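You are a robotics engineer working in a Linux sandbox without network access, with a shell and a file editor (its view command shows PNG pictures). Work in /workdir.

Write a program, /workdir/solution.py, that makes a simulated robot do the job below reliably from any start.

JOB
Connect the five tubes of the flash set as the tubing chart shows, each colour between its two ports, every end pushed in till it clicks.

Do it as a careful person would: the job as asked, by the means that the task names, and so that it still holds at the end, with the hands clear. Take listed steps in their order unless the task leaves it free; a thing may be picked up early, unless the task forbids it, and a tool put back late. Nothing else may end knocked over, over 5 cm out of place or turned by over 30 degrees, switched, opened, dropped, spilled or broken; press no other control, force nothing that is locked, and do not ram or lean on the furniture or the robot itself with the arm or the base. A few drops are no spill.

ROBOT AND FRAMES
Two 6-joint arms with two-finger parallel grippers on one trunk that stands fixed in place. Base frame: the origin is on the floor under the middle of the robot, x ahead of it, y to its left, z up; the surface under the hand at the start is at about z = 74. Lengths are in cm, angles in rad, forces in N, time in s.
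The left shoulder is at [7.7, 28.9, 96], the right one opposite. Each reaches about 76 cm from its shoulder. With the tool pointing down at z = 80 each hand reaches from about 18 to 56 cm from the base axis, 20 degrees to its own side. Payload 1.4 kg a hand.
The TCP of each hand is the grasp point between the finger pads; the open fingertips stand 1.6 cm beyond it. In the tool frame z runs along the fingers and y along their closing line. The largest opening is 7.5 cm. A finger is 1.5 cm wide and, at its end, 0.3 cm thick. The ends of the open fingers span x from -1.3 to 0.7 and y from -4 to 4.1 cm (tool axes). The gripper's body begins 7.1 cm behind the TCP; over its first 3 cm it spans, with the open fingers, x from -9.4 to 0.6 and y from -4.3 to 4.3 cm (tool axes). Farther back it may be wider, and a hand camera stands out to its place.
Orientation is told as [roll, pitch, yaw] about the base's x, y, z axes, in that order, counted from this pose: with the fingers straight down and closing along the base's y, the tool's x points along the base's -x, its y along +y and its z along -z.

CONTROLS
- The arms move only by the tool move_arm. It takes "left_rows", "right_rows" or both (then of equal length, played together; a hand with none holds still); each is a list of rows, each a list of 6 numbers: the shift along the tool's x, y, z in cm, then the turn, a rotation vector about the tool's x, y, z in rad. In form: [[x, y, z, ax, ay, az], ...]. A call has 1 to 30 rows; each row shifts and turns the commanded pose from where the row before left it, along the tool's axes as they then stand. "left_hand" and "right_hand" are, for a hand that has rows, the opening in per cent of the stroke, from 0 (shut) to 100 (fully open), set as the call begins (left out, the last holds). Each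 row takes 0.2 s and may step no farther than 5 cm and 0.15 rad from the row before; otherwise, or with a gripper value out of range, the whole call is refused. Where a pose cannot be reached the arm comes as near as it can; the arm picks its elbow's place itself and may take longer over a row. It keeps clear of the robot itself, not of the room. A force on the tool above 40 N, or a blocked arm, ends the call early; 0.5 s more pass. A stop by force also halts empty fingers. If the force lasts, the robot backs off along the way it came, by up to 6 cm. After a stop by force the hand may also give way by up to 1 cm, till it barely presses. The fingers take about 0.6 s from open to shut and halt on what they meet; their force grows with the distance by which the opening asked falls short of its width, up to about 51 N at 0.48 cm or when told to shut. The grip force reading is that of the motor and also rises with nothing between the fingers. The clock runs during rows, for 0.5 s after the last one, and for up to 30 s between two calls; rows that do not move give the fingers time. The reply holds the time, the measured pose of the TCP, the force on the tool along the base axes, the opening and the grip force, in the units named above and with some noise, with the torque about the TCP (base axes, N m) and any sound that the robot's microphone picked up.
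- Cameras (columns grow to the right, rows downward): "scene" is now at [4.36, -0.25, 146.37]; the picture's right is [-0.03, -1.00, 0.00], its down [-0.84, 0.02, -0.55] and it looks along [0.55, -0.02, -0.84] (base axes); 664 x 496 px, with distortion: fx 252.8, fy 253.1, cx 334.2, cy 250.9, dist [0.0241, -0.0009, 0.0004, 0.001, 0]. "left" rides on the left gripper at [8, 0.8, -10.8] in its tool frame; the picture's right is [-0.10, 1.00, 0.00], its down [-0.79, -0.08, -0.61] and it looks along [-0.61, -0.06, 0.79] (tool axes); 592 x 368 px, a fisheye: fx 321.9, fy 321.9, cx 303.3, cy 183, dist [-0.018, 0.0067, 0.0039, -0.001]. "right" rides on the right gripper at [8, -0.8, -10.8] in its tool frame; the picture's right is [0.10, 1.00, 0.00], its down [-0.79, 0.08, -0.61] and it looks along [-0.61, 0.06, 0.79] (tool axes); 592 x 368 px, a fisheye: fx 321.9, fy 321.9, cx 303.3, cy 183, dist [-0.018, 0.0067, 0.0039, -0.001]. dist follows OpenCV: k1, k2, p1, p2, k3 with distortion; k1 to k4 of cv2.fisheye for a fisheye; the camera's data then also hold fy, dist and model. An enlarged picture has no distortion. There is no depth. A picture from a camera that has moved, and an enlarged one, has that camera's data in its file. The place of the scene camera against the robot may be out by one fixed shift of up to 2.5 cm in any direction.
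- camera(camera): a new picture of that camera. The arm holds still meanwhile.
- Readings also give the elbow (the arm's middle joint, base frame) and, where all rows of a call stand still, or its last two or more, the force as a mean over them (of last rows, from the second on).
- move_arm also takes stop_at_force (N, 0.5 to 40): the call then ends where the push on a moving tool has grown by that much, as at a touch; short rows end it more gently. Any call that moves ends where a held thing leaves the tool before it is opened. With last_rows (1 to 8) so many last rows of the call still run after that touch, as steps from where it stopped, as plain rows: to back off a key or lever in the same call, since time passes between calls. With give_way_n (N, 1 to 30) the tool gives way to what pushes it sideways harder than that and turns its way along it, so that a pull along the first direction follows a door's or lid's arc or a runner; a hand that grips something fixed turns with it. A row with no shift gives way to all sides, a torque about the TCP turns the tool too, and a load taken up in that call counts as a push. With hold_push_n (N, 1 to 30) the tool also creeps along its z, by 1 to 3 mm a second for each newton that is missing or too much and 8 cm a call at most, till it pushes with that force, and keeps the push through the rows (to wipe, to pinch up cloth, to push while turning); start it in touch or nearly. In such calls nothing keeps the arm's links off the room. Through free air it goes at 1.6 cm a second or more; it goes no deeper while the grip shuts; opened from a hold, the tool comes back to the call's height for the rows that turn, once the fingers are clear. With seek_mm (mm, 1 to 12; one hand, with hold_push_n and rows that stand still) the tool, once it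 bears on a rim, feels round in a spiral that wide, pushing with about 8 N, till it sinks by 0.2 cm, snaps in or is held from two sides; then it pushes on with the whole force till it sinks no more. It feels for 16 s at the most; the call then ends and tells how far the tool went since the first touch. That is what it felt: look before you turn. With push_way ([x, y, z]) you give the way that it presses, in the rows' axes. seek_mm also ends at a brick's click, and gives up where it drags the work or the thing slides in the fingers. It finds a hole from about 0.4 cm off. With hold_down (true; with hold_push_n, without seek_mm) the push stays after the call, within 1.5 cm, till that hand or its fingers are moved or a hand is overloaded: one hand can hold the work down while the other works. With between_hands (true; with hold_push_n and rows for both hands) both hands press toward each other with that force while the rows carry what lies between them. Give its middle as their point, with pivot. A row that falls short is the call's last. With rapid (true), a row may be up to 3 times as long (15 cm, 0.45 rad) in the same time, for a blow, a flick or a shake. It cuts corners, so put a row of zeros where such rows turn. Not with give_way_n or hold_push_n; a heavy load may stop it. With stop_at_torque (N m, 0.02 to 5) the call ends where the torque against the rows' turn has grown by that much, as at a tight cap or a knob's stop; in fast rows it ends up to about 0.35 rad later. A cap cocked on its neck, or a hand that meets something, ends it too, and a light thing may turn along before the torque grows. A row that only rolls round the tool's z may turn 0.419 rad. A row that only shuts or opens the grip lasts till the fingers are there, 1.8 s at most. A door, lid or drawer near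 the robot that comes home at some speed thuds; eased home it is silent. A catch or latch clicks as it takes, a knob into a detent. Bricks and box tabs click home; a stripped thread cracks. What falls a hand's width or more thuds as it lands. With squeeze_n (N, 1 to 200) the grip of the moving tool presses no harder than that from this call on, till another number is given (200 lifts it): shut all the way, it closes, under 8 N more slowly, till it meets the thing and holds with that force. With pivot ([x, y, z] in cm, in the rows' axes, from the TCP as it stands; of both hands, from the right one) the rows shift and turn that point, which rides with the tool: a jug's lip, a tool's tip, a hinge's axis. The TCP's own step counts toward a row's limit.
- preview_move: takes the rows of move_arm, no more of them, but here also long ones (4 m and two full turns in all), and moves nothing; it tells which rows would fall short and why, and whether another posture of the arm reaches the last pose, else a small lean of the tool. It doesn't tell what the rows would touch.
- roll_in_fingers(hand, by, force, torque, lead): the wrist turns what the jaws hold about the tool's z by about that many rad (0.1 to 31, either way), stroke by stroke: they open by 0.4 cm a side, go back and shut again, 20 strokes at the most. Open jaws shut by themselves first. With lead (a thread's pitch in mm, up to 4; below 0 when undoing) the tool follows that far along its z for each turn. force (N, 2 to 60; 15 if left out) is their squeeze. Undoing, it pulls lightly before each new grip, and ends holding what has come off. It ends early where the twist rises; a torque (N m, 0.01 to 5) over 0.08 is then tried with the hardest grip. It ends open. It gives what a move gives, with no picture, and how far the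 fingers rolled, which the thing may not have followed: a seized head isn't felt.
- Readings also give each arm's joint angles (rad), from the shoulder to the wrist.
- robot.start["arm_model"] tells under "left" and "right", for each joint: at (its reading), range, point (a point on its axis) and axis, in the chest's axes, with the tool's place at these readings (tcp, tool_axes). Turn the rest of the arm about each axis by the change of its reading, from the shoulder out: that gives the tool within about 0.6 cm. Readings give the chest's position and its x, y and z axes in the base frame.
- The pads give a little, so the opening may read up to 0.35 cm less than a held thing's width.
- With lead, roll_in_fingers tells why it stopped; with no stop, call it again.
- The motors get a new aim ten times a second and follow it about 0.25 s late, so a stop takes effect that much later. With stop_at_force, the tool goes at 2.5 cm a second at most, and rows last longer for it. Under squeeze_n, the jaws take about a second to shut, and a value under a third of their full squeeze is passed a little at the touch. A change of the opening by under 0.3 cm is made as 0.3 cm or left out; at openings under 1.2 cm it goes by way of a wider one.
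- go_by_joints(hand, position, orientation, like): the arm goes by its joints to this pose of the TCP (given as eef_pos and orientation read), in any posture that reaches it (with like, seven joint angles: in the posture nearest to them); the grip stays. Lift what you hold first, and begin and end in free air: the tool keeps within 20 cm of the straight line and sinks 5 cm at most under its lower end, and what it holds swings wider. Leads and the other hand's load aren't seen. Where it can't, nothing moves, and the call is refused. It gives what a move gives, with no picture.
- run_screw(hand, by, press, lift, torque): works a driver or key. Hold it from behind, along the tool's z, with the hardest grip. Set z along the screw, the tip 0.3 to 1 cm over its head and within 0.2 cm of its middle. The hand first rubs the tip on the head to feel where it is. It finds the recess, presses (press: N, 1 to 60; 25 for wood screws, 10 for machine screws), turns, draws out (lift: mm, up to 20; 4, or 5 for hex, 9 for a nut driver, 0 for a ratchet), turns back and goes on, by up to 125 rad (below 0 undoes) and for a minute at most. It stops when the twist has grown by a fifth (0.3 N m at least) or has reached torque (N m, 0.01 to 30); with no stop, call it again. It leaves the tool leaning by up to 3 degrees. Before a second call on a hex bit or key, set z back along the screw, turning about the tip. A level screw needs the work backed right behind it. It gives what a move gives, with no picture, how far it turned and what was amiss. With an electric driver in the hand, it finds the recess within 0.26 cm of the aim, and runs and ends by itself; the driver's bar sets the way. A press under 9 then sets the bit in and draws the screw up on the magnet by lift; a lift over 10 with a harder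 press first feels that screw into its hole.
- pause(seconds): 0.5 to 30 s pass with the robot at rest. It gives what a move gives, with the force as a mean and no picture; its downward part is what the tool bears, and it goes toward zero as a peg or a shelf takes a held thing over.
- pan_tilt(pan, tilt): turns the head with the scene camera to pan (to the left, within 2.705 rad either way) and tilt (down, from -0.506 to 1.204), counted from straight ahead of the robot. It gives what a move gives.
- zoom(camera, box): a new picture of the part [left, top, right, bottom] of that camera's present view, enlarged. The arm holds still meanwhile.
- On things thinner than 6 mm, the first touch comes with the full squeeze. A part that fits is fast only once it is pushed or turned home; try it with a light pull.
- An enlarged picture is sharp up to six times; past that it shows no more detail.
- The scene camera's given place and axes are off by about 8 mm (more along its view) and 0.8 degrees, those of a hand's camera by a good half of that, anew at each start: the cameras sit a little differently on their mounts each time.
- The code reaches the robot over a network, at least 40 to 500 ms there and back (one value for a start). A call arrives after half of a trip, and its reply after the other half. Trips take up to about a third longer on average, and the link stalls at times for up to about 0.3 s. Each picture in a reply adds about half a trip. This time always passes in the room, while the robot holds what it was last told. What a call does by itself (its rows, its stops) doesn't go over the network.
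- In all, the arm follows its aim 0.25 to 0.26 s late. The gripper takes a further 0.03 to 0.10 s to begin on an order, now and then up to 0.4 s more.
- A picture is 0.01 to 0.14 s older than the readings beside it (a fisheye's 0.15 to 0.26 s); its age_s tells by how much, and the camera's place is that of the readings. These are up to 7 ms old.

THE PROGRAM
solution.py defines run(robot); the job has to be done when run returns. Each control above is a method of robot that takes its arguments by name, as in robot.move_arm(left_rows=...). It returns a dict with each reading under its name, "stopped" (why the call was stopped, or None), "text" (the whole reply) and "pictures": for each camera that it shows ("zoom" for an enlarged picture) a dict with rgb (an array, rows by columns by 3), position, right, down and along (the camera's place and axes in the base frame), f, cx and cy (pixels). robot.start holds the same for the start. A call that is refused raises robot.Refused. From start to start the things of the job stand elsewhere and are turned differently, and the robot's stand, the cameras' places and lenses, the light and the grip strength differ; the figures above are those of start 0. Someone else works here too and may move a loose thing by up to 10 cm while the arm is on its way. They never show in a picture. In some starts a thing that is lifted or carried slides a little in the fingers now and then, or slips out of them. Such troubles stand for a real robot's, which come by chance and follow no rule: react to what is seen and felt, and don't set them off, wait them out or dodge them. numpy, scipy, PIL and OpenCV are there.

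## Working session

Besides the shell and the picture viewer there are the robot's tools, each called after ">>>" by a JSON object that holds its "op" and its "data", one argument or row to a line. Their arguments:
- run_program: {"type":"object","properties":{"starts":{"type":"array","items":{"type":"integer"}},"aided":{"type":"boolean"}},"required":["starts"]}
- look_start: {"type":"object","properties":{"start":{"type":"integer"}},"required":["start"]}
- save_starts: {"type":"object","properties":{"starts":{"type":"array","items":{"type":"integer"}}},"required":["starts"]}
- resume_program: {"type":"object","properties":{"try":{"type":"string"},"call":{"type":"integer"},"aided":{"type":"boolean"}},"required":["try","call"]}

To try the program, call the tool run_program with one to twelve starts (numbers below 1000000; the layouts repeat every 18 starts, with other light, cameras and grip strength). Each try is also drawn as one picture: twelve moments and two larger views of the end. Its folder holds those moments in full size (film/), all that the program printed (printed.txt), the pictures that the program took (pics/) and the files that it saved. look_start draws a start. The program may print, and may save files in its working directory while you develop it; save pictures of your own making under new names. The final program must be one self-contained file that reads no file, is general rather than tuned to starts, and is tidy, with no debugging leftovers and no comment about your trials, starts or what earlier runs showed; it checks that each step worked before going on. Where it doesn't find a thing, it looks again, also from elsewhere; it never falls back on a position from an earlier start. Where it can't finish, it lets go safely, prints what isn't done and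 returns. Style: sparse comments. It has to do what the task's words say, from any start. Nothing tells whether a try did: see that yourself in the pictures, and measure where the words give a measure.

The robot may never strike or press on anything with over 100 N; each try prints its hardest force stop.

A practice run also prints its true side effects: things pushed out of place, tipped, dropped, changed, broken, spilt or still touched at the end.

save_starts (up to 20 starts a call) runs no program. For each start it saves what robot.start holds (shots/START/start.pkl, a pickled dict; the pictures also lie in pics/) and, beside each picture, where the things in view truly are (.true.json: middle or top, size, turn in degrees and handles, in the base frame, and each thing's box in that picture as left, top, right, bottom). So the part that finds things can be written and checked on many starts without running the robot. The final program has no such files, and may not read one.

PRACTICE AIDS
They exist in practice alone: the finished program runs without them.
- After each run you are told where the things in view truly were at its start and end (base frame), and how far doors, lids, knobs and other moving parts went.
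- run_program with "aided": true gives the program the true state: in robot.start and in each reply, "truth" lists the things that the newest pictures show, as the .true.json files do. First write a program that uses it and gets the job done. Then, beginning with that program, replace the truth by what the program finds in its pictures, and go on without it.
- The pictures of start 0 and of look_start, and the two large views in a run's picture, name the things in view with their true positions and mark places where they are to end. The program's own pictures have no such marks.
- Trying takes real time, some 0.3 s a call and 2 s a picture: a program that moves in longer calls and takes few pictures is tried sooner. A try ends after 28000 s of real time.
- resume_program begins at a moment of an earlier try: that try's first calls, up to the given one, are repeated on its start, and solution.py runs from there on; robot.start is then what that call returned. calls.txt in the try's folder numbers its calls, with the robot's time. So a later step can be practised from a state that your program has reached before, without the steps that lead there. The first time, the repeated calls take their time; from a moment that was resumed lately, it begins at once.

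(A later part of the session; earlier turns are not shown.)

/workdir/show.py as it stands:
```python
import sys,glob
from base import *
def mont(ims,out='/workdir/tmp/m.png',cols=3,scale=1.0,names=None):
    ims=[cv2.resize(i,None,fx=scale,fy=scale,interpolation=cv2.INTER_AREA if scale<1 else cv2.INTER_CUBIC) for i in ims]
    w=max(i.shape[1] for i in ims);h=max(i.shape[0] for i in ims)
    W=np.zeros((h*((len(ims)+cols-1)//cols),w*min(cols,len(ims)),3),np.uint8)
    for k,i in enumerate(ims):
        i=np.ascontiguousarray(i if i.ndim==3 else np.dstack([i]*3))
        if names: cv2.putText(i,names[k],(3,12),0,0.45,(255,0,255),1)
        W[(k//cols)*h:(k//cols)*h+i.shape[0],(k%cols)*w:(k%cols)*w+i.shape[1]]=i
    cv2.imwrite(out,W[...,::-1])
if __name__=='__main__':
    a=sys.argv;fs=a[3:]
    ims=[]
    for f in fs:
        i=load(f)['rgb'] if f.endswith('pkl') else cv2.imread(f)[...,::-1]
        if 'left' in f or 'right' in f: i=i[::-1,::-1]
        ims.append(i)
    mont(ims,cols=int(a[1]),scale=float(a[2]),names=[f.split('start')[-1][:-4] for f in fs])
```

>>> {"op": "run_program", "data": {
  "starts": [0,2,1,5]
}}

```text
start 0: the program ran to its end; ended at 1179 s after 661 calls; force stops 0; side effects: flash yellow a on the floor; flash yellow b on the floor; flash green a on the floor; flash green b on the floor; picture: runs/012_start0/film.png
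truly, at the start (base frame, cm): red tube middle [45.2, 10.8, 74.3]; red tube end middle [44.2, 26.8, 74.6], turned -175.0 degrees; red tube end middle [46.0, -5.2, 74.6], turned -180.0 degrees; blue tube middle [35.2, -25.5, 74.3]; blue tube end middle [35.6, -9.5, 74.6], turned 179.0 degrees; blue tube end middle [34.9, -41.5, 74.6], turned 179.0 degrees; yellow tube middle [45.6, -21.2, 74.3]; yellow tube end middle [38.0, -3.6, 74.7], turned -51.0 degrees; yellow tube end middle [49.5, -40.4, 74.6], turned -169.0 degrees; green tube middle [41.9, 26.0, 74.3]; green tube end middle [37.7, 44.4, 74.6], turned -167.0 degrees; green tube end middle [46.7, 7.8, 74.7], turned -73.0 degrees; black tube middle [41.8, -4.2, 74.3]; black tube end middle [41.6, 15.9, 74.6], turned -174.0 degrees; black tube end middle [44.0, -24.0, 74.6], turned -161.0 degrees
truly, at the end (base frame, cm): red tube middle [39.1, 21.5, 75.4]; red tube end middle [47.2, 26.8, 76.6], turned -44.0 degrees; red tube end middle [47.1, 14.0, 76.6], turned -109.0 degrees; blue tube middle [39.3, 15.9, 75.5]; blue tube end middle [47.2, 21.2, 76.6], turned 67.0 degrees; blue tube end middle [47.2, 8.6, 76.6], turned 55.0 degrees; yellow tube middle [16.8, -37.9, 0.6]; yellow tube end middle [26.3, -52.0, 0.6], turned 70.0 degrees; yellow tube end middle [23.0, -29.4, 0.7], turned 64.0 degrees; green tube middle [27.4, 76.7, 0.6]; green tube end middle [44.4, 72.4, 0.6], turned -120.0 degrees; green tube end middle [14.1, 68.2, 0.6], turned 166.0 degrees; black tube middle [37.8, -21.0, 75.2]; black tube end middle [47.2, -9.8, 76.6], turned 94.0 degrees; black tube end middle [47.2, -31.0, 76.6], turned 79.0 degrees; mug middle [49.0, -65.0, 77.7], turned -50.0 degrees

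 gre:pull 19.6
[772] left pull green b-0.4 [ -8.72 -13.91  -1.85   0.  ] [-6.8  -7.18 -1.85] seen -0.09,-0.15,0.03|0.86 down [-0.    0.03  0.15] F7 gap 1.37
loose gre(-12.1,28.4,100|0.95) gre(-6.4,-8.6,-100|0.79)
 gre:pull 19.7
[807] left pull green b0.8 [-6.26 -7.77 -1.74  0.  ] [-8.51 -1.14 -1.29] seen -0.33,-0.21,0.15|0.88 down [-0.06  0.1   0.06] F6 gap 1.37
(SOLVENTS B out 0.14)loose gre(-12.8,33.8,99|0.95) gre(-7.2,-3.2,-91|0.82)
 gre:pull 22.4
[844] left pull green b5.3 [-7.43  2.22  1.78  0.  ] [-10.03   5.26   1.9 ] seen -0.88,-0.19,0.00|1.00 down [-0.04  0.02  0.09] F8 gap 0.22
(SOLVENTS B out 0.14)loose gre(-8.3,0.1,-75|0.96) gre(-12.8,36.3,89|0.00)
 gre:pull 24.6
[881] left pull green b7.3 [-10.55   6.99  -1.15   0.  ] [-9.96 13.96 -1.45] seen 0.00,0.00,0.00|0.76 down [-0.07  0.02  0.11] F9 gap 0.18
(SOLVENTS B out 0.14)loose gre(-9.3,6.2,-90|0.90) gre(-12.9,37.4,108|0.00)
 gre:pull 32.0
[917] left pull green b0.3 [-9.31  6.51 -1.56  0.  ] [-9.36 13.51 -1.56] seen -0.07,0.11,-0.03|0.97 down [ 0.02 -0.02  0.08] F6 gap 1.37
(SOLVENTS B out 0.14)loose gre(-9.2,12.8,-90|0.89) gre(-11.3,37.8,95|0.00)
 gre:pull 34.0
[954] left pull green b0.3 [-9.24 13.15 -1.58  0.  ] [-9.21 17.15 -1.58] seen -0.08,0.12,-0.02|0.97 down [-0.06 -0.07  0.02] F10 gap 1.37
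(SOLVENTS B out 0.13)loose gre(-9.0,16.7,-92|0.89) gre(-11.2,37.6,105|0.00)
 gre:pull 36.0
[989] left pull green b0.3 [-9.03 16.99 -1.6   0.  ] [-10.85  20.55  -1.13] seen -0.10,0.12,-0.02|0.97 down [-0.05 -0.04  0.05] F4 gap 1.37
(SOLVENTS B out 0.14)loose gre(-10.7,19.5,-73|0.90) gre(-13.4,37.6,86|0.00)
 gre:pull 38.0
[1025] left pull green b0.3 [-10.78  19.81   1.87   0.  ] [-9.97 23.73  1.4 ] seen -0.21,0.11,-0.03|0.91 down [-0.01 -0.1   0.04] F7 gap 1.33
(SOLVENTS B out 0.13)loose gre(-9.6,23.1,-96|0.88) gre(-10.7,37.6,92|0.00)
 gre:pull 40.0
[1058] left pull green b0.3 [-9.53 23.41  1.46  0.  ] [-9.1  27.39  1.46] seen -0.26,0.02,-0.02|0.92 down [-0.08 -0.07 -0.01] F6 gap 1.37
(SOLVENTS B out 0.14)loose gre(-8.8,26.8,-95|0.88) gre(-10.1,37.7,106|0.00)
 gre:pull 42.0
[1089] left pull green b0.3 [-8.82 27.05  1.48  0.  ] [-10.42  30.72   1.95] seen -0.31,-0.00,0.01|0.91 down [ 0.   -0.07 -0.09] F8 gap 1.37
(SOLVENTS B out 0.14)loose

[1122] left seat blue b0.3 [-1.74 -5.6   0.    0.  ] SOLVENTS B gap 1.37 push [0.1  0.2  0.27 0.42 0.54] [] [-9. -0. -9.]
loose
loose
loose
loose
loose
Stopped: nothing more can be seen to do.
Not done, no plug is home in: PUMP OUT, DETECTOR IN, COLUMN IN, COLUMN OUT.

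start 2: the program ran to its end; ended at 1444 s after 706 calls; force stops 1, the hardest at 40 N; side effects: none; picture: runs/012_start2/film.png
truly, at the start (base frame, cm): red tube middle [39.8, 27.7, 74.3]; red tube end middle [40.0, 43.8, 74.6], turned 179.0 degrees; red tube end middle [39.6, 11.7, 74.6], turned 179.0 degrees; blue tube middle [44.8, -17.2, 74.3]; blue tube end middle [46.7, -1.5, 74.6], turned 169.0 degrees; blue tube end middle [41.3, -32.8, 74.6], turned 159.0 degrees; yellow tube middle [47.5, -12.2, 74.3]; yellow tube end middle [47.6, 7.5, 74.6], turned 176.0 degrees; yellow tube end middle [47.2, -32.0, 74.6], turned 175.0 degrees; green tube middle [34.0, 25.6, 74.3]; green tube end middle [35.1, 44.5, 74.6], turned 177.0 degrees; green tube end middle [32.8, 6.8, 74.6], turned 176.0 degrees; black tube middle [46.1, -3.5, 74.4]; black tube end middle [47.7, 16.7, 74.6], turned 174.0 degrees; black tube end middle [45.7, -23.7, 74.7], turned -94.0 degrees
truly, at the end (base frame, cm): red tube middle [39.0, 20.1, 75.4]; red tube end middle [47.2, 26.8, 76.6], turned 91.0 degrees; red tube end middle [47.2, 14.0, 76.6], turned 63.0 degrees; blue tube middle [38.9, 14.7, 75.5]; blue tube end middle [47.2, 21.2, 76.6], turned -80.0 degrees; blue tube end middle [47.2, 8.5, 76.6], turned 168.0 degrees; yellow tube middle [40.0, -9.5, 75.5]; yellow tube end middle [47.2, 3.0, 76.6], turned 89.0 degrees; yellow tube end middle [47.2, -17.2, 76.6], turned 121.0 degrees; green tube middle [39.4, -16.1, 75.4]; green tube end middle [47.2, -4.2, 76.6], turned -13.0 degrees; green tube end middle [47.2, -22.8, 76.5], turned 179.0 degrees; black tube middle [37.9, -20.7, 75.4]; black tube end middle [47.2, -9.8, 76.6], turned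 -91.0 degrees; black tube end middle [47.2, -31.0, 76.6], turned -90.0 degrees; mug middle [49.0, -65.0, 77.7], turned -50.0 degrees
7,38|0.91) bla(-2.6,-2.7,23|0.87)
 blu:shif -1.9 bla:conn 10.3
[1019] left shift blue b0.3 [-12.65 -21.14  -0.91   0.  ] [ -9.97 -18.97  -0.44] seen 0.03,-0.15,-0.01|0.97 down [-0.01 -0.01  0.41] F8 gap 1.29
loose blu(-12.3,-21.6,-54|0.97) bla(-2.6,-2.7,23|0.87) bla(-2.6,-20.9,21|0.85)
 blu:conn -1.5 bla:pull 4.7
[1055] left connect blue b0.3 [-12.52 -21.31  -0.95   0.  ] PUMP B seen 0.03,-0.28,-0.02|0.96 down [-0.07 -0.03  0.36] F12 gap 1.37
   held [-0.07 -0.01 -0.08] p 2.2 y -0.3|0.47 err [-0.01 -0.04 -0.12] room 0.9 push [0.13 0.27 0.5  0.71 0.87 0.98 1.36] ['snap'] [-10.  -1.  -9.]
(PUMP OUT out 0.27)loose bla(-2.6,-2.7,23|0.87) bla(-1.7,-22.0,14|0.72)
 bla:pull 4.0
[1119] left pull black b6.3 [ -8.17 -23.43   0.17   0.  ] [-15.07 -24.61   0.2 ] seen -0.00,0.00,0.00|0.75 down [-0.1   0.02  0.4 ] F8 gap 0.27
(PUMP OUT out 0.30)loose bla(-2.4,-3.4,22|0.88) bla(-8.6,-21.6,33|0.87)
 bla:shif 8.5
[1158] right shift black b5.3 [ -8.22 -20.65   0.8    0.  ] [ -9.31 -59.81   1.5 ] seen 0.43,-0.42,0.00|0.90 down [0.03 0.02 0.05] F6 gap 0.38
  HALTED stopped in row 18 (right hand): the held thing left the tool; the commanded pose is now th
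(PUMP OUT out 0.26)loose bla(-10.4,-46.8,-50|0.90) bla(-10.0,-7.2,79|0.85)
 bla:conn 4.7
[1197] right connect black b0.0 [-10.41 -46.76  -0.87   0.  ] COLLECT IN seen 0.08,-0.14,-0.01|0.76 down [ 0.09 -0.11  0.25] F7 gap 1.33
   held [-0.27  0.03  0.02] p 2.6 y 0.7|0.42 err [0.01 0.06 0.04] room 0.5 push [0.15 0.31 0.59 0.73 0.88 0.99 1.23 1.27 1.32] [] [-28.   0.  13.]
  HALTED the black plug did not click into COLLECT IN
(PUMP OUT out 0.30)loose bla(-7.5,-58.3,-0|0.91) bla(-11.3,-23.3,80|0.91)
 bla:conn 6.3
[1270] right connect black b0.3 [ -7.75 -58.27  -0.     0.  ] COLLECT IN seen -0.24,0.01,0.03|0.83 down [0.   0.01 0.13] F17 gap 1.29
   held [0.15 0.03 0.  ] p 0.2 y 0.3|0.38 err [-0.06 -0.    0.01] room 0.9 push [-0.02  0.21  0.41  0.61  0.79  0.92  1.09  1.35] ['snap'] [-29.   0.  20.]
(PUMP OUT out 0.31)loose bla(-11.7,-24.4,78|0.89)
 bla:conn -1.3
[1335] right connect black b0.0 [-11.69 -24.44   1.36   0.  ] DETECTOR OUT seen -0.06,0.07,-0.02|0.90 down [-0.02 -0.01  0.29] F4 gap 1.33
   held [ 0.09  0.03 -0.01] p -0.9 y 0.8|0.41 err [ 0.01  0.03 -0.05] room 0.5 push [0.06 0.35 0.63 0.76 0.89 1.03 1.43] ['snap'] [-14.  -0.  -5.]
(PUMP OUT out 0.32)loose

[1398] left seat yellow b0.3 [ -1.92 -23.8    0.     0.  ] PUMP OUT gap 1.33 push [0.16 0.25 0.57 0.69 0.79] [] [-15.  -2.   2.]
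loose
All five tubes are connected.

start 1: the program ran to its end; ended at 2263 s after 1376 calls; force stops 2, the hardest at 48 N; side effects: flash blue a on the floor; flash blue b on the floor; picture: runs/012_start1/film.png
truly, at the start (base frame, cm): red tube middle [45.3, 30.5, 74.3]; red tube end middle [48.1, 46.3, 74.6], turned 169.0 degrees; red tube end middle [42.6, 14.7, 74.6], turned 169.0 degrees; blue tube middle [41.4, -14.5, 74.3]; blue tube end middle [42.1, 1.4, 74.6], turned 177.0 degrees; blue tube end middle [40.7, -30.5, 74.6], turned 178.0 degrees; yellow tube middle [49.7, -4.6, 74.3]; yellow tube end middle [51.6, 14.9, 74.6], turned 175.0 degrees; yellow tube end middle [46.9, -24.1, 74.6], turned 170.0 degrees; green tube middle [49.9, 18.3, 74.4]; green tube end middle [48.2, 37.2, 74.6], turned 178.0 degrees; green tube end middle [52.3, -0.4, 74.7], turned -83.0 degrees; black tube middle [47.8, 2.2, 74.4]; black tube end middle [46.6, 22.4, 74.6], turned 169.0 degrees; black tube end middle [50.5, -17.8, 74.7], turned -83.0 degrees
truly, at the end (base frame, cm): red tube middle [40.8, 31.1, 75.7]; red tube end middle [52.2, 36.8, 76.6], turned -90.0 degrees; red tube end middle [44.4, 23.1, 74.7], turned -74.0 degrees; blue tube middle [36.8, 13.1, 0.5]; blue tube end middle [30.9, 3.0, 0.9], turned -21.0 degrees; blue tube end middle [49.4, 13.0, 0.6], turned 78.0 degrees; yellow tube middle [40.6, 2.6, 74.5]; yellow tube end middle [51.3, 13.8, 74.6], turned -91.0 degrees; yellow tube end middle [45.3, -13.5, 74.9], turned 130.0 degrees; green tube middle [40.9, 1.9, 75.1]; green tube end middle [51.8, 5.8, 76.6], turned -89.0 degrees; green tube end middle [48.1, -7.9, 74.9], turned -13.0 degrees; black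 tube middle [43.0, -9.2, 75.1]; black tube end middle [52.2, 0.2, 76.6], turned -66.0 degrees; black tube end middle [52.2, -21.0, 76.6], turned -88.0 degrees; mug middle [54.0, -55.0, 77.7], turned -50.0 degrees
 yel(-7.2,-50.3,-45|0.90) gre(-4.4,-44.7,-17|0.89) gre(-1.5,-30.7,9|0.00)
 red:shif 5.0 bla:pull 23.2 yel:conn 14.4 gre:conn 19.6
[2116] left shift red b0.3 [ -9.46 -11.98   0.39   0.  ] [-11.19 -25.04  -1.07] seen -0.96,-0.03,-0.03|0.95 down [-0.22  0.01  0.22] F8 gap 1.22
loose red(-13.0,5.6,58|0.97) red(-11.5,-25.2,-68|0.82) bla(-14.4,-40.6,-48|0.67) bla(-15.3,-3.2,92|0.00) yel(-1.2,-23.0,-1|0.92) yel(-7.2,-50.3,-45|0.90) gre(-4.4,-44.7,-17|0.89) gre(-1.5,-30.7,9|0.00)
 red:shif 8.1 bla:pull 18.9 yel:conn 14.4 gre:conn 19.5
[2149] left shift red b0.3 [-13.17   5.31   1.02   0.  ] [-9.82  6.4   1.52] seen -1.00,0.00,0.01|0.97 down [0.21 0.21 1.33] F21
  HALTED the fingers landed on something
loose red(-11.7,5.3,52|0.97) red(-11.5,-25.2,-69|0.82) bla(-14.5,-40.6,-48|0.67) bla(-14.9,-3.1,88|0.00) yel(-1.2,-23.0,-1|0.92) yel(-7.2,-50.3,-45|0.90) gre(-4.4,-44.7,-17|0.89) gre(-1.5,-30.7,9|0.00)
 red:conn 8.4 bla:pull 18.6 yel:conn 14.4 gre:conn 19.5
[2168] left connect red b0.3 [-11.84   5.05   0.91   0.  ] SOLVENTS A seen -0.95,0.11,-0.01|0.97 down [-0.21  0.05  0.27] F13 gap 1.35
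   held [ 0.52 -0.01 -0.08] p 0.7 y 0.1|0.50 err [ 0.02 -0.05 -0.05] room 1.4 push [0.13 0.39 0.6  0.8  1.3 ] ['snap'] [-10.  -0.  -2.]
(SOLVENTS A gone)loose red(-12.3,-25.0,-57|0.90) red(-1.5,1.9,29|0.00) bla(-14.4,-40.7,-49|0.67) bla(0.4,-32.1,341|0.00) yel(-1.2,-23.0,-1|0.92) yel(-7.2,-50.3,-45|0.90) gre(-4.4,-44.7,-17|0.89) gre(-1.5,-30.7,9|0.00)
 red:conn 8.2 bla:pull 22.8 yel:conn 14.3 gre:conn 19.5
[2216] left connect red b0.3 [-12.47 -24.76  -0.99   0.  ] PUMP A seen -0.76,-0.69,-0.01|0.96 down [-0.22 -0.12  0.16] F15 gap 1.2
   held [-1.15  0.02  0.05] p 1.7 y -1.6|0.51 err [ 0.01 -0.1  -0.1 ] room -0.2
  HALTED the plug sits askew in the fingers
loose red(-8.2,-13.6,15|0.89) red(-1.6,1.6,11|0.00) bla(-14.5,-40.7,-49|0.67) bla(1.0,-31.9,346|0.00) yel(-1.2,-23.0,-1|0.91) yel(-7.2,-50.3,-45|0.89) gre(-4.4,-44.7,-17|0.89) gre(-1.5,-30.7,9|0.00)
 red:pull 3.5 bla:pull 23.0 yel:conn 14.4 gre:conn 19.6
[2250] left pull red b6.3 [-7.7   0.01  0.21  0.  ] [-14.54  -1.48   0.23] seen -0.00,0.00,0.00|0.02
  HALTED the red tube is not where it was
loose red(-8.1,-13.6,15|0.89) red(-1.6,1.6,11|0.00) bla(-14.4,-40.6,-49|0.67) bla(0.4,-32.1,341|0.00) yel(-1.2,-23.0,-1|0.92) yel(-7.2,-50.3,-44|0.89) gre(-4.4,-44.7,-17|0.89) gre(-1.5,-30.7,9|0.00)
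Not done, no plug is home in: SOLVENTS A, SOLVENTS B, PUMP A, PUMP B, PUMP OUT, DETECTOR IN, DETECTOR OUT, COLUMN IN, COLUMN OUT, COLLECT IN.

start 5: the program ran to its end; ended at 1084 s after 567 calls; force stops 0; side effects: none; picture: runs/012_start5/film.png
truly, at the start (base frame, cm): red tube middle [45.9, 30.4, 74.3]; red tube end middle [44.5, 46.4, 74.6], turned -176.0 degrees; red tube end middle [47.3, 14.5, 74.6], turned -176.0 degrees; blue tube middle [36.5, -16.9, 74.3]; blue tube end middle [37.3, -1.0, 74.6], turned 177.0 degrees; blue tube end middle [35.6, -32.9, 74.6], turned 177.0 degrees; yellow tube middle [46.3, -14.0, 74.3]; yellow tube end middle [46.8, 5.7, 74.6], turned 179.0 degrees; yellow tube end middle [45.7, -33.7, 74.6], turned 179.0 degrees; green tube middle [38.5, 37.4, 74.3]; green tube end middle [42.8, 55.9, 74.6], turned 167.0 degrees; green tube end middle [34.3, 19.0, 74.6], turned 167.0 degrees; black tube middle [42.2, 7.1, 74.3]; black tube end middle [42.0, 27.4, 74.6], turned -180.0 degrees; black tube end middle [42.3, -13.1, 74.6], turned -180.0 degrees; mug middle [49.0, -55.0, 77.7], turned -50.0 degrees
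truly, at the end (base frame, cm): red tube middle [39.6, 31.5, 75.3]; red tube end middle [47.2, 36.8, 76.6], turned 82.0 degrees; red tube end middle [47.2, 24.0, 76.6], turned -109.0 degrees; blue tube middle [39.4, 23.4, 75.3]; blue tube end middle [47.2, 31.2, 76.6], turned 85.0 degrees; blue tube end middle [47.2, 18.4, 76.6], turned 79.0 degrees; yellow tube middle [43.5, 7.8, 76.3]; yellow tube end middle [47.2, 13.0, 76.6], turned -42.0 degrees; yellow tube end middle [47.1, -7.1, 76.6], turned -139.0 degrees; green tube middle [38.0, -3.9, 75.4]; green tube end middle [47.2, 5.8, 76.6], turned -104.0 degrees; green tube end middle [47.2, -12.8, 76.6], turned 44.0 degrees; black tube middle [37.7, -10.7, 75.2]; black tube end middle [47.2, 0.2, 76.6], turned 112.0 degrees; black tube end middle [47.2, -21.0, 76.6], turned 95.0 degrees; mug middle [49.0, -55.0, 77.7], turned -50.0 degrees
ight shift black b0.3 [ -6.38 -49.62   1.58   0.  ] [ -8.67 -57.02   1.97] seen 0.07,-0.00,0.03|0.82 down [-0.02 -0.04  0.09] F4 gap 1.34
loose bla(-7.0,-17.7,79|0.90) bla(-8.8,-57.3,-73|0.89) gre(-5.8,19.0,76|0.95) gre(-14.1,-17.7,-102|0.94)
 bla:conn 3.5 gre:shif 8.9
[716] right connect black b0.3 [ -8.89 -57.02  -1.28   0.  ] COLLECT IN seen 0.01,-0.03,-0.02|0.75 down [-0.02 -0.04  0.13] F7 gap 1.34
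   held [ 0.08  0.04 -0.06] p -0.1 y -0.2|0.39 err [-0.09  0.16 -0.01] room 0.7 push [-0.03  0.19  0.39  0.54  0.68  0.81  0.9   1.27] ['snap'] [-22.  -0.   9.]
loose bla(-9.1,-24.8,70|0.93) gre(-5.8,19.0,76|0.95) gre(-14.1,-17.7,-101|0.94)
 bla:conn -3.2 gre:shif 9.0
[783] right connect black b0.3 [ -9.21 -25.05   1.23   0.  ] DETECTOR OUT seen -0.08,0.01,0.03|0.93 down [ 0.07 -0.09  0.32] F4 gap 1.34
   held [ 0.09  0.04 -0.18] p -13.5 y 0.3|0.43 err [-0.02  0.11 -0.05] room 0.3
  HALTED the plug sits askew in the fingers
loose bla(-7.3,-36.1,18|0.92) gre(-5.8,19.0,76|0.95) gre(-14.1,-17.7,-101|0.94)
 bla:shif -1.9 gre:shif 8.8
[824] left shift black b0.3 [ -7.62 -36.21   0.32   0.  ] [-10.06 -35.45   0.51] seen -0.09,-0.04,-0.04|0.85 down [ 0.04 -0.02  0.12] F5 gap 1.34
loose bla(-9.9,-34.8,32|0.96) gre(-5.8,19.0,76|0.95) gre(-14.1,-17.7,-102|0.94)
 bla:conn -1.3 gre:shif 8.8
[863] left connect black b0.3 [-10.19 -34.94   0.56   0.  ] DETECTOR OUT seen 0.01,-0.05,-0.02|0.84 down [-0.05  0.13  0.24] F5 gap 1.34
   held [-0.07 -0.04 -0.1 ] p -0.1 y 0.1|0.45 err [ 0.05 -0.04 -0.06] room 0.7 push [0.17 0.43 0.61 0.84 0.95 1.43] ['snap'] [-12.  -3.  -3.]
loose gre(-5.8,19.0,76|0.95) gre(-14.1,-17.7,-102|0.94)
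 gre:shif 8.8
[922] left shift green b-0.4 [-14.17 -18.13  -1.77   0.  ] [ -9.83 -25.7   -1.65] seen -0.23,-0.16,-0.02|0.96 down [-0.05  0.05  0.34] F5 gap 1.36
loose gre(-9.8,-25.2,-89|0.97) gre(-8.5,12.1,71|0.96)
 gre:conn 7.5
[957] left connect green b0.3 [ -9.8  -24.86  -1.55   0.  ] COLUMN OUT seen -0.20,-0.11,0.02|0.94 down [-0.15 -0.1   0.16] F11 gap 1.34
   held [ 0.06 -0.03 -0.03] p 4.9 y -0.8|0.52 err [ 0.15  0.13 -0.05] room 1.3 push [0.29 0.51 0.9  1.12 1.28 1.79] ['snap'] [-17.   1.  -4.]
loose gre(-15.9,-20.2,86|0.97)
 gre:conn -3.2
[1021] right connect green b0.3 [-15.97 -20.54   1.49   0.  ] DETECTOR IN seen -0.21,0.35,0.04|0.97 down [-0.1  -0.12  0.46] F5 gap 1.34
   held [-0.06  0.05 -0.08] p 0.4 y 0.4|0.44 err [-0.06  0.07 -0.04] room 0.7 push [0.14 0.35 0.62 0.88 1.02 1.46] ['snap'] [-13.   4.  -2.]
loose
All five tubes are connected.
```

```bash
cd /workdir; cat runs/012_start0/printed.txt | cut -c1-260 | head -120
```

```text
left 7 7 [-0.32  0.2   0.54] [47.46 26.65 73.86 -0.01] (np.float64(-18.79999999999984), np.float64(-74.2000000000009))

right 7 7 [-0.72  0.01  0.59] [47.6  27.86 73.62  0.03] (np.float64(-18.79999999999984), np.float64(-74.2000000000009))

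loose red(-4.3,0.1,94|0.93) red(-2.5,-31.9,-86|0.92) blu(-13.6,-68.2,-91|0.97) blu(-12.9,-36.4,87|0.97) bla(-4.5,-50.8,-72|0.90) bla(-6.9,-11.0,92|0.89) yel(-10.4,-30.5,129|0.95) yel(1.0,-67.2,-75|0.85) gre(-1.7,-19.0,-73|0.96) gre(-10.8,17.6,101|0.96)
 red:shif 5.6 blu:shif 4.9 bla:conn 10.3 yel:shif 7.2 gre:rake 1.2
[74] left rake green b3.3 [ -1.59 -15.73  -1.57   0.4 ] [ -6.5  -15.73  -1.57] down [-0.03 -0.    0.15] [-2.89  1.03  6.11]
loose red(-3.1,-30.8,-66|0.95) red(-4.3,0.1,78|0.94) blu(-13.6,-68.2,-91|0.97) blu(-12.9,-36.4,87|0.97) bla(-4.5,-50.9,-73|0.89) bla(-8.5,-10.9,83|0.83) yel(-10.4,-30.5,129|0.95) yel(1.0,-67.2,-75|0.85) gre(-10.9,17.8,101|0.96) gre(-6.5,-19.5,-81|0.93)
 red:conn 14.6 blu:shif 4.9 bla:conn 10.5 yel:shif 7.5 gre:pull 12.9
[108] left shift blue b0.3 [-12.88 -36.68  -1.62   0.  ] [-11.19  -5.46  -2.07] seen -0.13,-0.30,-0.02|0.93 down [0.   0.13 0.2 ] F4 gap 1.37
loose red(-3.1,-30.8,-66|0.95) red(-4.3,0.1,78|0.94) blu(-14.7,-36.1,-84|0.97) blu(-11.1,-5.0,64|0.97) bla(-4.5,-50.9,-73|0.89) bla(-8.5,-10.8,84|0.82) yel(-10.4,-30.5,129|0.95) yel(1.0,-67.2,-75|0.85) gre(-10.9,17.8,102|0.96) gre(-6.5,-19.5,-81|0.93)
 red:conn 14.7 blu:conn 2.1 bla:conn 10.5 yel:shif 7.8 gre:pull 13.0
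[149] left connect blue b0.3 [-11.27  -5.29   1.11   0.  ] SOLVENTS B seen -0.05,0.14,-0.01|0.97 down [-0.    0.11  0.15] F9 gap 1.37
   held [-0.18 -0.02 -0.07] p -0.4 y 0.3|0.44 err [ 0.02 -0.1  -0.02] room 0.6 push [0.17 0.3  0.46 0.64 0.8  0.95 1.06 1.49] ['snap'] [-22.   0.  10.]
loose red(-3.1,-30.8,-66|0.95) red(-4.3,0.2,79|0.94) blu(-15.9,-29.7,-94|0.97) bla(-4.5,-50.9,-73|0.89) bla(-8.5,-10.9,88|0.84) yel(-10.4,-30.5,129|0.95) yel(1.0,-67.2,-75|0.85) gre(-10.9,17.8,102|0.96) gre(-6.5,-19.5,-81|0.93)
 red:conn 21.6 blu:conn -3.5 bla:conn 10.5 yel:shif 7.8 gre:pull 13.0
[215] left connect blue b0.3 [-15.84 -29.38  -1.64   0.  ] PUMP B seen -0.12,-0.30,-0.05|0.97 down [-0.15 -0.01  0.26] F9 gap 1.37
   held [ 0.   -0.01 -0.13] p 0.0 y -0.1|0.45 err [ 0.   -0.04 -0.01] room 0.8 push [0.16 0.33 0.51 0.7  0.87 1.14 1.39] ['snap'] [-19.   1.  -3.]
loose red(-3.2,-30.8,-66|0.95) red(-4.3,0.2,78|0.94) bla(-4.5,-50.9,-73|0.89) bla(-8.6,-10.9,89|0.83) yel(-10.4,-30.5,129|0.95) yel(1.0,-67.2,-75|0.85) gre(-10.9,17.8,102|0.96) gre(-6.5,-19.5,-81|0.93)
 red:conn 14.6 bla:conn 10.5 yel:shif 7.8 gre:pull 13.0
[277] left shift yellow b0.3 [-10.17 -30.69  -0.88   0.  ] [-12.21 -25.49  -1.26] seen -0.21,-0.20,0.01|0.92 down [-0.02  0.05  0.13] F8 gap 1.37
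loose red(-3.2,-30.8,-66|0.95) red(-4.3,0.2,79|0.94) bla(-4.5,-50.9,-74|0.85) bla(-8.6,-10.8,89|0.84) yel(-12.1,-24.8,109|0.94) yel(-0.8,-62.5,-77|0.83) gre(-10.9,17.8,102|0.96) gre(-6.5,-19.5,-81|0.93)
 red:conn 14.7 bla:conn 10.8 yel:conn 12.4 gre:pull 13.0
[314] right connect black b0.0 [ -4.52 -50.89  -1.28   0.  ] COLLECT IN seen -0.09,0.06,-0.03|0.77 down [-0.01 -0.09  0.09] F7 gap 1.37
   held [ 0.08  0.03 -0.09] p 0.6 y -0.7|0.46 err [-0.07  0.06  0.03] room 0.6 push [0.1  0.24 0.41 0.64 0.77 0.91 1.28] ['snap'] [-12.  -0. -10.]
loose red(-3.1,-30.8,-66|0.95) red(-4.3,0.1,79|0.94) bla(-10.2,-24.3,77|0.93) yel(-14.0,-35.0,92|0.95) yel(-0.2,-68.4,-89|0.86) gre(-10.9,17.8,102|0.96) gre(-6.4,-19.5,-81|0.94)
 red:conn 7.2 bla:conn 3.6 yel:conn 12.5 gre:pull 11.8
[375] right connect black b0.3 [-10.23 -24.55   1.34   0.  ] DETECTOR OUT seen -0.02,-0.04,0.02|0.96 down [ 0.03 -0.03  0.23] F5 gap 1.37
   held [ 0.13  0.04 -0.07] p -0.8 y -0.4|0.50 err [-0.02  0.05 -0.02] room 0.8 push [0.18 0.38 0.57 0.72 0.88 1.35] ['snap'] [-13.   0.  -7.]
loose red(-3.1,-30.8,-66|0.95) red(-4.3,0.1,79|0.94) yel(-9.4,-58.0,-33|0.86) yel(-20.4,-53.1,161|0.00) gre(-10.9,17.8,102|0.96) gre(-6.4,-19.5,-81|0.94)
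 red:conn 7.2 yel:pull -0.1 gre:pull 11.8
[435] right pull yellow b3.3 [-17.25 -54.17  -0.29   0.  ] [-13.91 -65.69  -0.89] seen -0.00,-0.00,0.00|0.87 down [-0.09  0.08  0.3 ] F10 gap 0.22
loose red(-3.1,-30.8,-66|0.95) red(-4.3,0.1,79|0.94) gre(-10.9,17.8,102|0.96) gre(-6.4,-19.5,-81|0.94)
 red:conn 7.2 gre:pull 11.8
[468] left connect red b0.3 [-4.35 -0.15  1.37  0.  ] SOLVENTS A seen -0.15,0.12,0.00|0.97 down [-0.03  0.01  0.03] F5 gap 1.37
  HALTED stopped in row 7 (left hand): the held thing left the tool; the commanded pose is now the 
loose red(-3.8,-30.2,-73|0.95) red(-4.9,1.4,81|0.95) gre(-10.9,17.8,102|0.96) gre(-5.8,-19.5,-82|0.93)
 red:conn 9.2 gre:pull 11.9
[505] left connect red b0.3 [-4.98  1.15  1.42  0.  ] SOLVENTS A seen -0.18,0.15,0.00|0.97 down [-0.01  0.08  0.01] F7 gap 1.37
   held [-0.02 -0.01 -0.09] p 0.1 y 0.3|0.47 err [-0.06 -0.11 -0.01] room 0.7 push [0.07 0.17 0.39 0.57 0.72 0.8  0.93 1.33] ['snap'] [-24.   0.  12.]
loose red(-4.6,-26.7,-73|0.95) gre(-10.9,17.8,102|0.96) gre(-5.9,-19.1,-67|0.79)
 red:conn 3.4 gre:pull 12.2
[567] left connect red b0.3 [ -4.65 -26.4   -1.28   0.  ] PUMP A seen -0.16,-0.00,-0.04|0.97 down [-0.06 -0.02  0.03] F8 gap 1.37
   held [ 0.06 -0.01 -0.08] p -0.1 y -0.2|0.45 err [-0.01 -0.02 -0.05] room 0.8 push [-0.01  0.18  0.33  0.55  0.7   0.83  1.12] ['snap'] [-11.   0.  -8.]
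loose gre(-10.9,17.8,91|0.95) gre(-6.1,-19.3,-69|0.89)
 gre:pull 11.3
[627] left pull green b3.3 [ -7.37 -15.69  -1.18   0.  ] [-11.3  -14.98  -0.69] seen 0.00,0.00,0.00|0.80 down [-0.11 -0.05  0.04] F12 gap 0.22
loose gre(-10.9,17.9,89|0.95) gre(-8.2,-18.9,-62|0.90)
 gre:pull 13.4
[663] left pull green b3.3 [-10.04 -15.54  -1.05   0.  ] [-16.01 -11.88  -0.73] seen 0.09,0.05,0.00|0.78 down [0.07 0.01 0.12] F8 gap 0.22
loose gre(-10.8,19.1,88|0.95) gre(-11.7,-18.6,-91|0.92)
 gre:pull 21.3
[699] left pull green b0.3 [-11.71 -18.33  -1.58   0.  ] [ -9.75 -14.84  -2.05] seen -0.02,-0.04,-0.07|0.90 down [-0.05  0.02  0.21] F6 gap 1.37
loose gre(-11.0,22.0,89|0.95) gre(-10.1,-15.7,-94|0.79)
 gre:pull 17.4
[735] left pull green b5.3 [ -9.8  -10.11  -1.57   0.  ] [-6.43 -7.95 -2.01] seen 0.00,-0.00,0.00|0.82 down [-0.02  0.01  0.11] F9 gap 0.18
loose gre(-11.2,23.5,97|0.95) gre(-8.6,-13.5,-106|0.80)
 gre:pull 19.6
[772] left pull green b-0.4 [ -8.72 -13.91  -1.85   0.  ] [-6.8  -7.18 -1.85] seen -0.09,-0.15,0.03|0.86 down [-0.    0.03  0.15] F7 gap 1.37
loose gre(-12.1,28.4,100|0.95) gre(-6.4,-8.6,-100|0.79)
 gre:pull 19.7
[807] left pull green b0.8 [-6.26 -7.77 -1.74  0.  ] [-8.51 -1.14 -1.29] seen -0.33,-0.21,0.15|0.88 down [-0.06  0.1   0.06] F6 gap 1.37
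(SOLVENTS B out 0.14)loose gre(-12.8,33.8,99|0.95) gre(-7.2,-3.2,-91|0.82)
 gre:pull 22.4
[844] left pull green b5.3 [-7.43  2.22  1.78  0.  ] [-10.03   5.26   1.9 ] seen -0.88,-0.19,0.00|1.00 down [-0.04  0.02  0.09] F8 gap 0.22
(SOLVENTS B out 0.14)loose gre(-8.3,0.1,-75|0.96) gre(-12.8,36.3,89|0.00)
 gre:pull 24.6
[881] left pull green b7.3 [-10.55   6.99  -1.15   0.  ] [-9.96 13.96 -1.45] seen 0.00,0.00,0.00|0.76 down [-0.07  0.02  0.11] F9 gap 0.18
(SOLVENTS B out 0.14)loose gre(-9.3,6.2,-90|0.90) gre(-12.9,37.4,108|0.00)
 gre:pull 32.0
[917] left pull green b0.3 [-9.31  6.51 -1.56  0.  ] [-9.36 13.51 -1.56] seen -0.07,0.11,-0.03|0.97 down [ 0.02 -0.02  0.08] F6 gap 1.37
(SOLVENTS B out 0.14)loose gre(-9.2,12.8,-90|0.89) gre(-11.3,37.8,95|0.00)
 gre:pull 34.0
[954] left pull green b0.3 [-9.24 13.15 -1.58  0.  ] [-9.21 17.15 -1.58] seen -0.08,0.12,-0.02|0.97 down [-0.06 -0.07  0.02] F10 gap 1.37
(SOLVENTS B out 0.13)loose gre(-9.0,16.7,-92|0.89) gre(-11.2,37.6,105|0.00)
 gre:pull 36.0
[989] left pull green b0.3 [-9.03 16.99 -1.6   0.  ] [-10.85  20.55  -1.13] seen -0.10,0.12,-0.02|0.97 down [-0.05 -0.04  0.05] F4 gap 1.37
(SOLVENTS B out 0.14)loose gre(-10.7,19.5,-73|0.90) gre(-13.4,37.6,86|0.00)
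 gre:pull 38.0
[1025] left pull green b0.3 [-10.78  19.81   1.87   0.  ] [-9.97 23.73  1.4 ] seen -0.21,0.11,-0.03|0.91 down [-0.01 -0.1   0.04] F7 gap 1.33
(SOLVENTS B out 0.13)loose gre(-9.6,23.1,-96|0.88) gre(-10.7,37.6,92|0.00)
 gre:pull 40.0
[1058] left pull green b0.3 [-9.53 23.41  1.46  0.  ] [-9.1  27.39  1.46] seen -0.26,0.02,-0.02|0.92 down [-0.08 -0.07 -0.01] F6 gap 1.37
(SOLVENTS B out 0.14)loose gre(-8.8,26.8,-95|0.88) gre(-10.1,37.7,106|0.00)
 gre:pull 42.0
[1089] left pull green b0.3 [-8.82 27.05  1.48  0.  ] [-10.42  30.72   1.95] seen -0.31,-0.00,0.01|0.91 down [ 0.   -0.07 -0.09] F8 gap 1.37
(SOLVENTS B out 0.14)loose

[1122] left seat blue b0.3 [-1.74 -5.6   0.    0.  ] SOLVENTS B gap 1.37 push [0.1  0.2  0.27 0.42 0.54] [] [-9. -0. -9.]
loose
loose
loose
loose
loose
Stopped: nothing more can be seen to do.
Not done, no plug is home in: PUMP OUT, DETECTOR IN, COLUMN IN, COLUMN OUT.
```

```bash
cd /workdir; cat pv.py; cat lg.py; ls runs/012_start0/k | head -50
```

```text
"""plan views of all surveys in a run: pv.py RUN [first last step]"""
import sys,glob
from job import *
from base import load
from show import mont
from lg import rundir
def plan_img(ds,low=(-24,-80),high=(6,34),s=7):
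    vs=[View(d).at(*ds[0]['scene_pose']) for d in ds]
    x,y=np.meshgrid(np.arange(high[0],low[0],-1/s),np.arange(high[1],low[1],-1/s),indexing='ij')
    P=np.stack([x,y,np.full_like(x,RADIUS)],-1)
    L=np.array([v.read(v.rgb.astype(np.float32),P) for v in vs]);n=np.isfinite(L).sum(0)
    im=np.nan_to_num(L).sum(0)/np.maximum(n,1)
    return np.clip(im*140/np.median(im[len(im)//2]),0,255).astype(np.uint8)
if __name__=='__main__':
    run=rundir(sys.argv[1]);fs=sorted(glob.glob(run+'/k/*scene_survey.pkl'))
    G=[fs[i:i+3] for i in range(0,len(fs),3)]
    if len(sys.argv)>2: G=G[slice(*map(int,sys.argv[2:]))]
    ims=[];names=[]
    for g in G:
        ds=[load(f) for f in g];ims.append(plan_img(ds));names.append(f"{g[0].split('/')[-1][:4]} t={ds[0]['read']['time_s']:.0f}")
    mont(ims,cols=2,names=names)
import sys,pickle,glob
from job import *
np.set_printoptions(precision=2,suppress=True,linewidth=220)
def calls(run):
    f=open(f'{run}/calls.pkl','rb');out=[]
    while True:
        try: out.append(pickle.load(f))
        except Exception: return out
def rundir(a): return glob.glob(f'/workdir/runs/{a}*')[0]
if __name__=='__main__':
    run=rundir(sys.argv[1]);C=calls(run);t0,t1=float(sys.argv[2]),float(sys.argv[3]);h=sys.argv[4]
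    st=pickle.load(open(run+'/start.pkl','rb'));cal=Calibration({k:Chain(st,k) for k in HANDS},vec(0,0,0),0)
    for c in C:
        r=c['read']
        if t0<=r['time_s']<=t1:
            cal.x=c['x'];R=Rotation.from_euler('xyz',r[h+'_orientation']).as_matrix()@DOWN;q=np.array(r[h+'_joint angles'])[JOINTS]
            p,Rt=cal.true_pose(h,np.array(r[h+'_eef_pos']),R,q);aim=c['aims'][HANDS.index(h)]
            e=Rotation.from_matrix(Rt@DOWN).as_euler('yxz')
            print(c['n'],r['time_s'],'/'.join(c['fn'][:2]),'tip',p+Rt@TIP,'ytl',vec(e[2],-e[0],e[1]),'lag',aim[0]-r[h+'_eef_pos'],round(np.linalg.norm(rotvec(aim[1]@R.T)),2),'q',q,'F',r[h+'_contact_force'],r[h+'_finger_gap'],r.get('heard',''),(r['stopped'] or '')[:70])
0003_scene_find_set.pkl
0004_scene_find_set.pkl
0005_scene_find_set.pkl
0007_left_calibrate.pkl
0009_left_calibrate.pkl
0011_left_calibrate.pkl
0013_left_calibrate.pkl
0015_left_calibrate.pkl
0017_left_calibrate.pkl
0019_left_calibrate.pkl
0023_right_calibrate.pkl
0025_right_calibrate.pkl
0027_right_calibrate.pkl
0029_right_calibrate.pkl
0031_right_calibrate.pkl
0033_right_calibrate.pkl
0035_right_calibrate.pkl
0038_scene_survey.pkl
0039_scene_survey.pkl
0040_scene_survey.pkl
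0054_scene_survey.pkl
0055_scene_survey.pkl
0056_scene_survey.pkl
0058_left_look_again.pkl
0072_scene_survey.pkl
0073_scene_survey.pkl
0074_scene_survey.pkl
0077_left_look_again.pkl
0089_left_held.pkl
0090_left_tip_error.pkl
0109_scene_survey.pkl
0110_scene_survey.pkl
0111_scene_survey.pkl
0113_left_look_again.pkl
0123_left_held.pkl
0124_left_tip_error.pkl
0142_scene_survey.pkl
0143_scene_survey.pkl
0144_scene_survey.pkl
0146_left_look_again.pkl
0161_scene_survey.pkl
0162_scene_survey.pkl
0163_scene_survey.pkl
0166_right_look_again.pkl
0177_right_held.pkl
0178_right_tip_error.pkl
0195_scene_survey.pkl
0196_scene_survey.pkl
0197_scene_survey.pkl
0199_right_look_again.pkl
```

```bash
cd /workdir; python pv.py 012_start0 0 12 1
```

```text
(no output)
```

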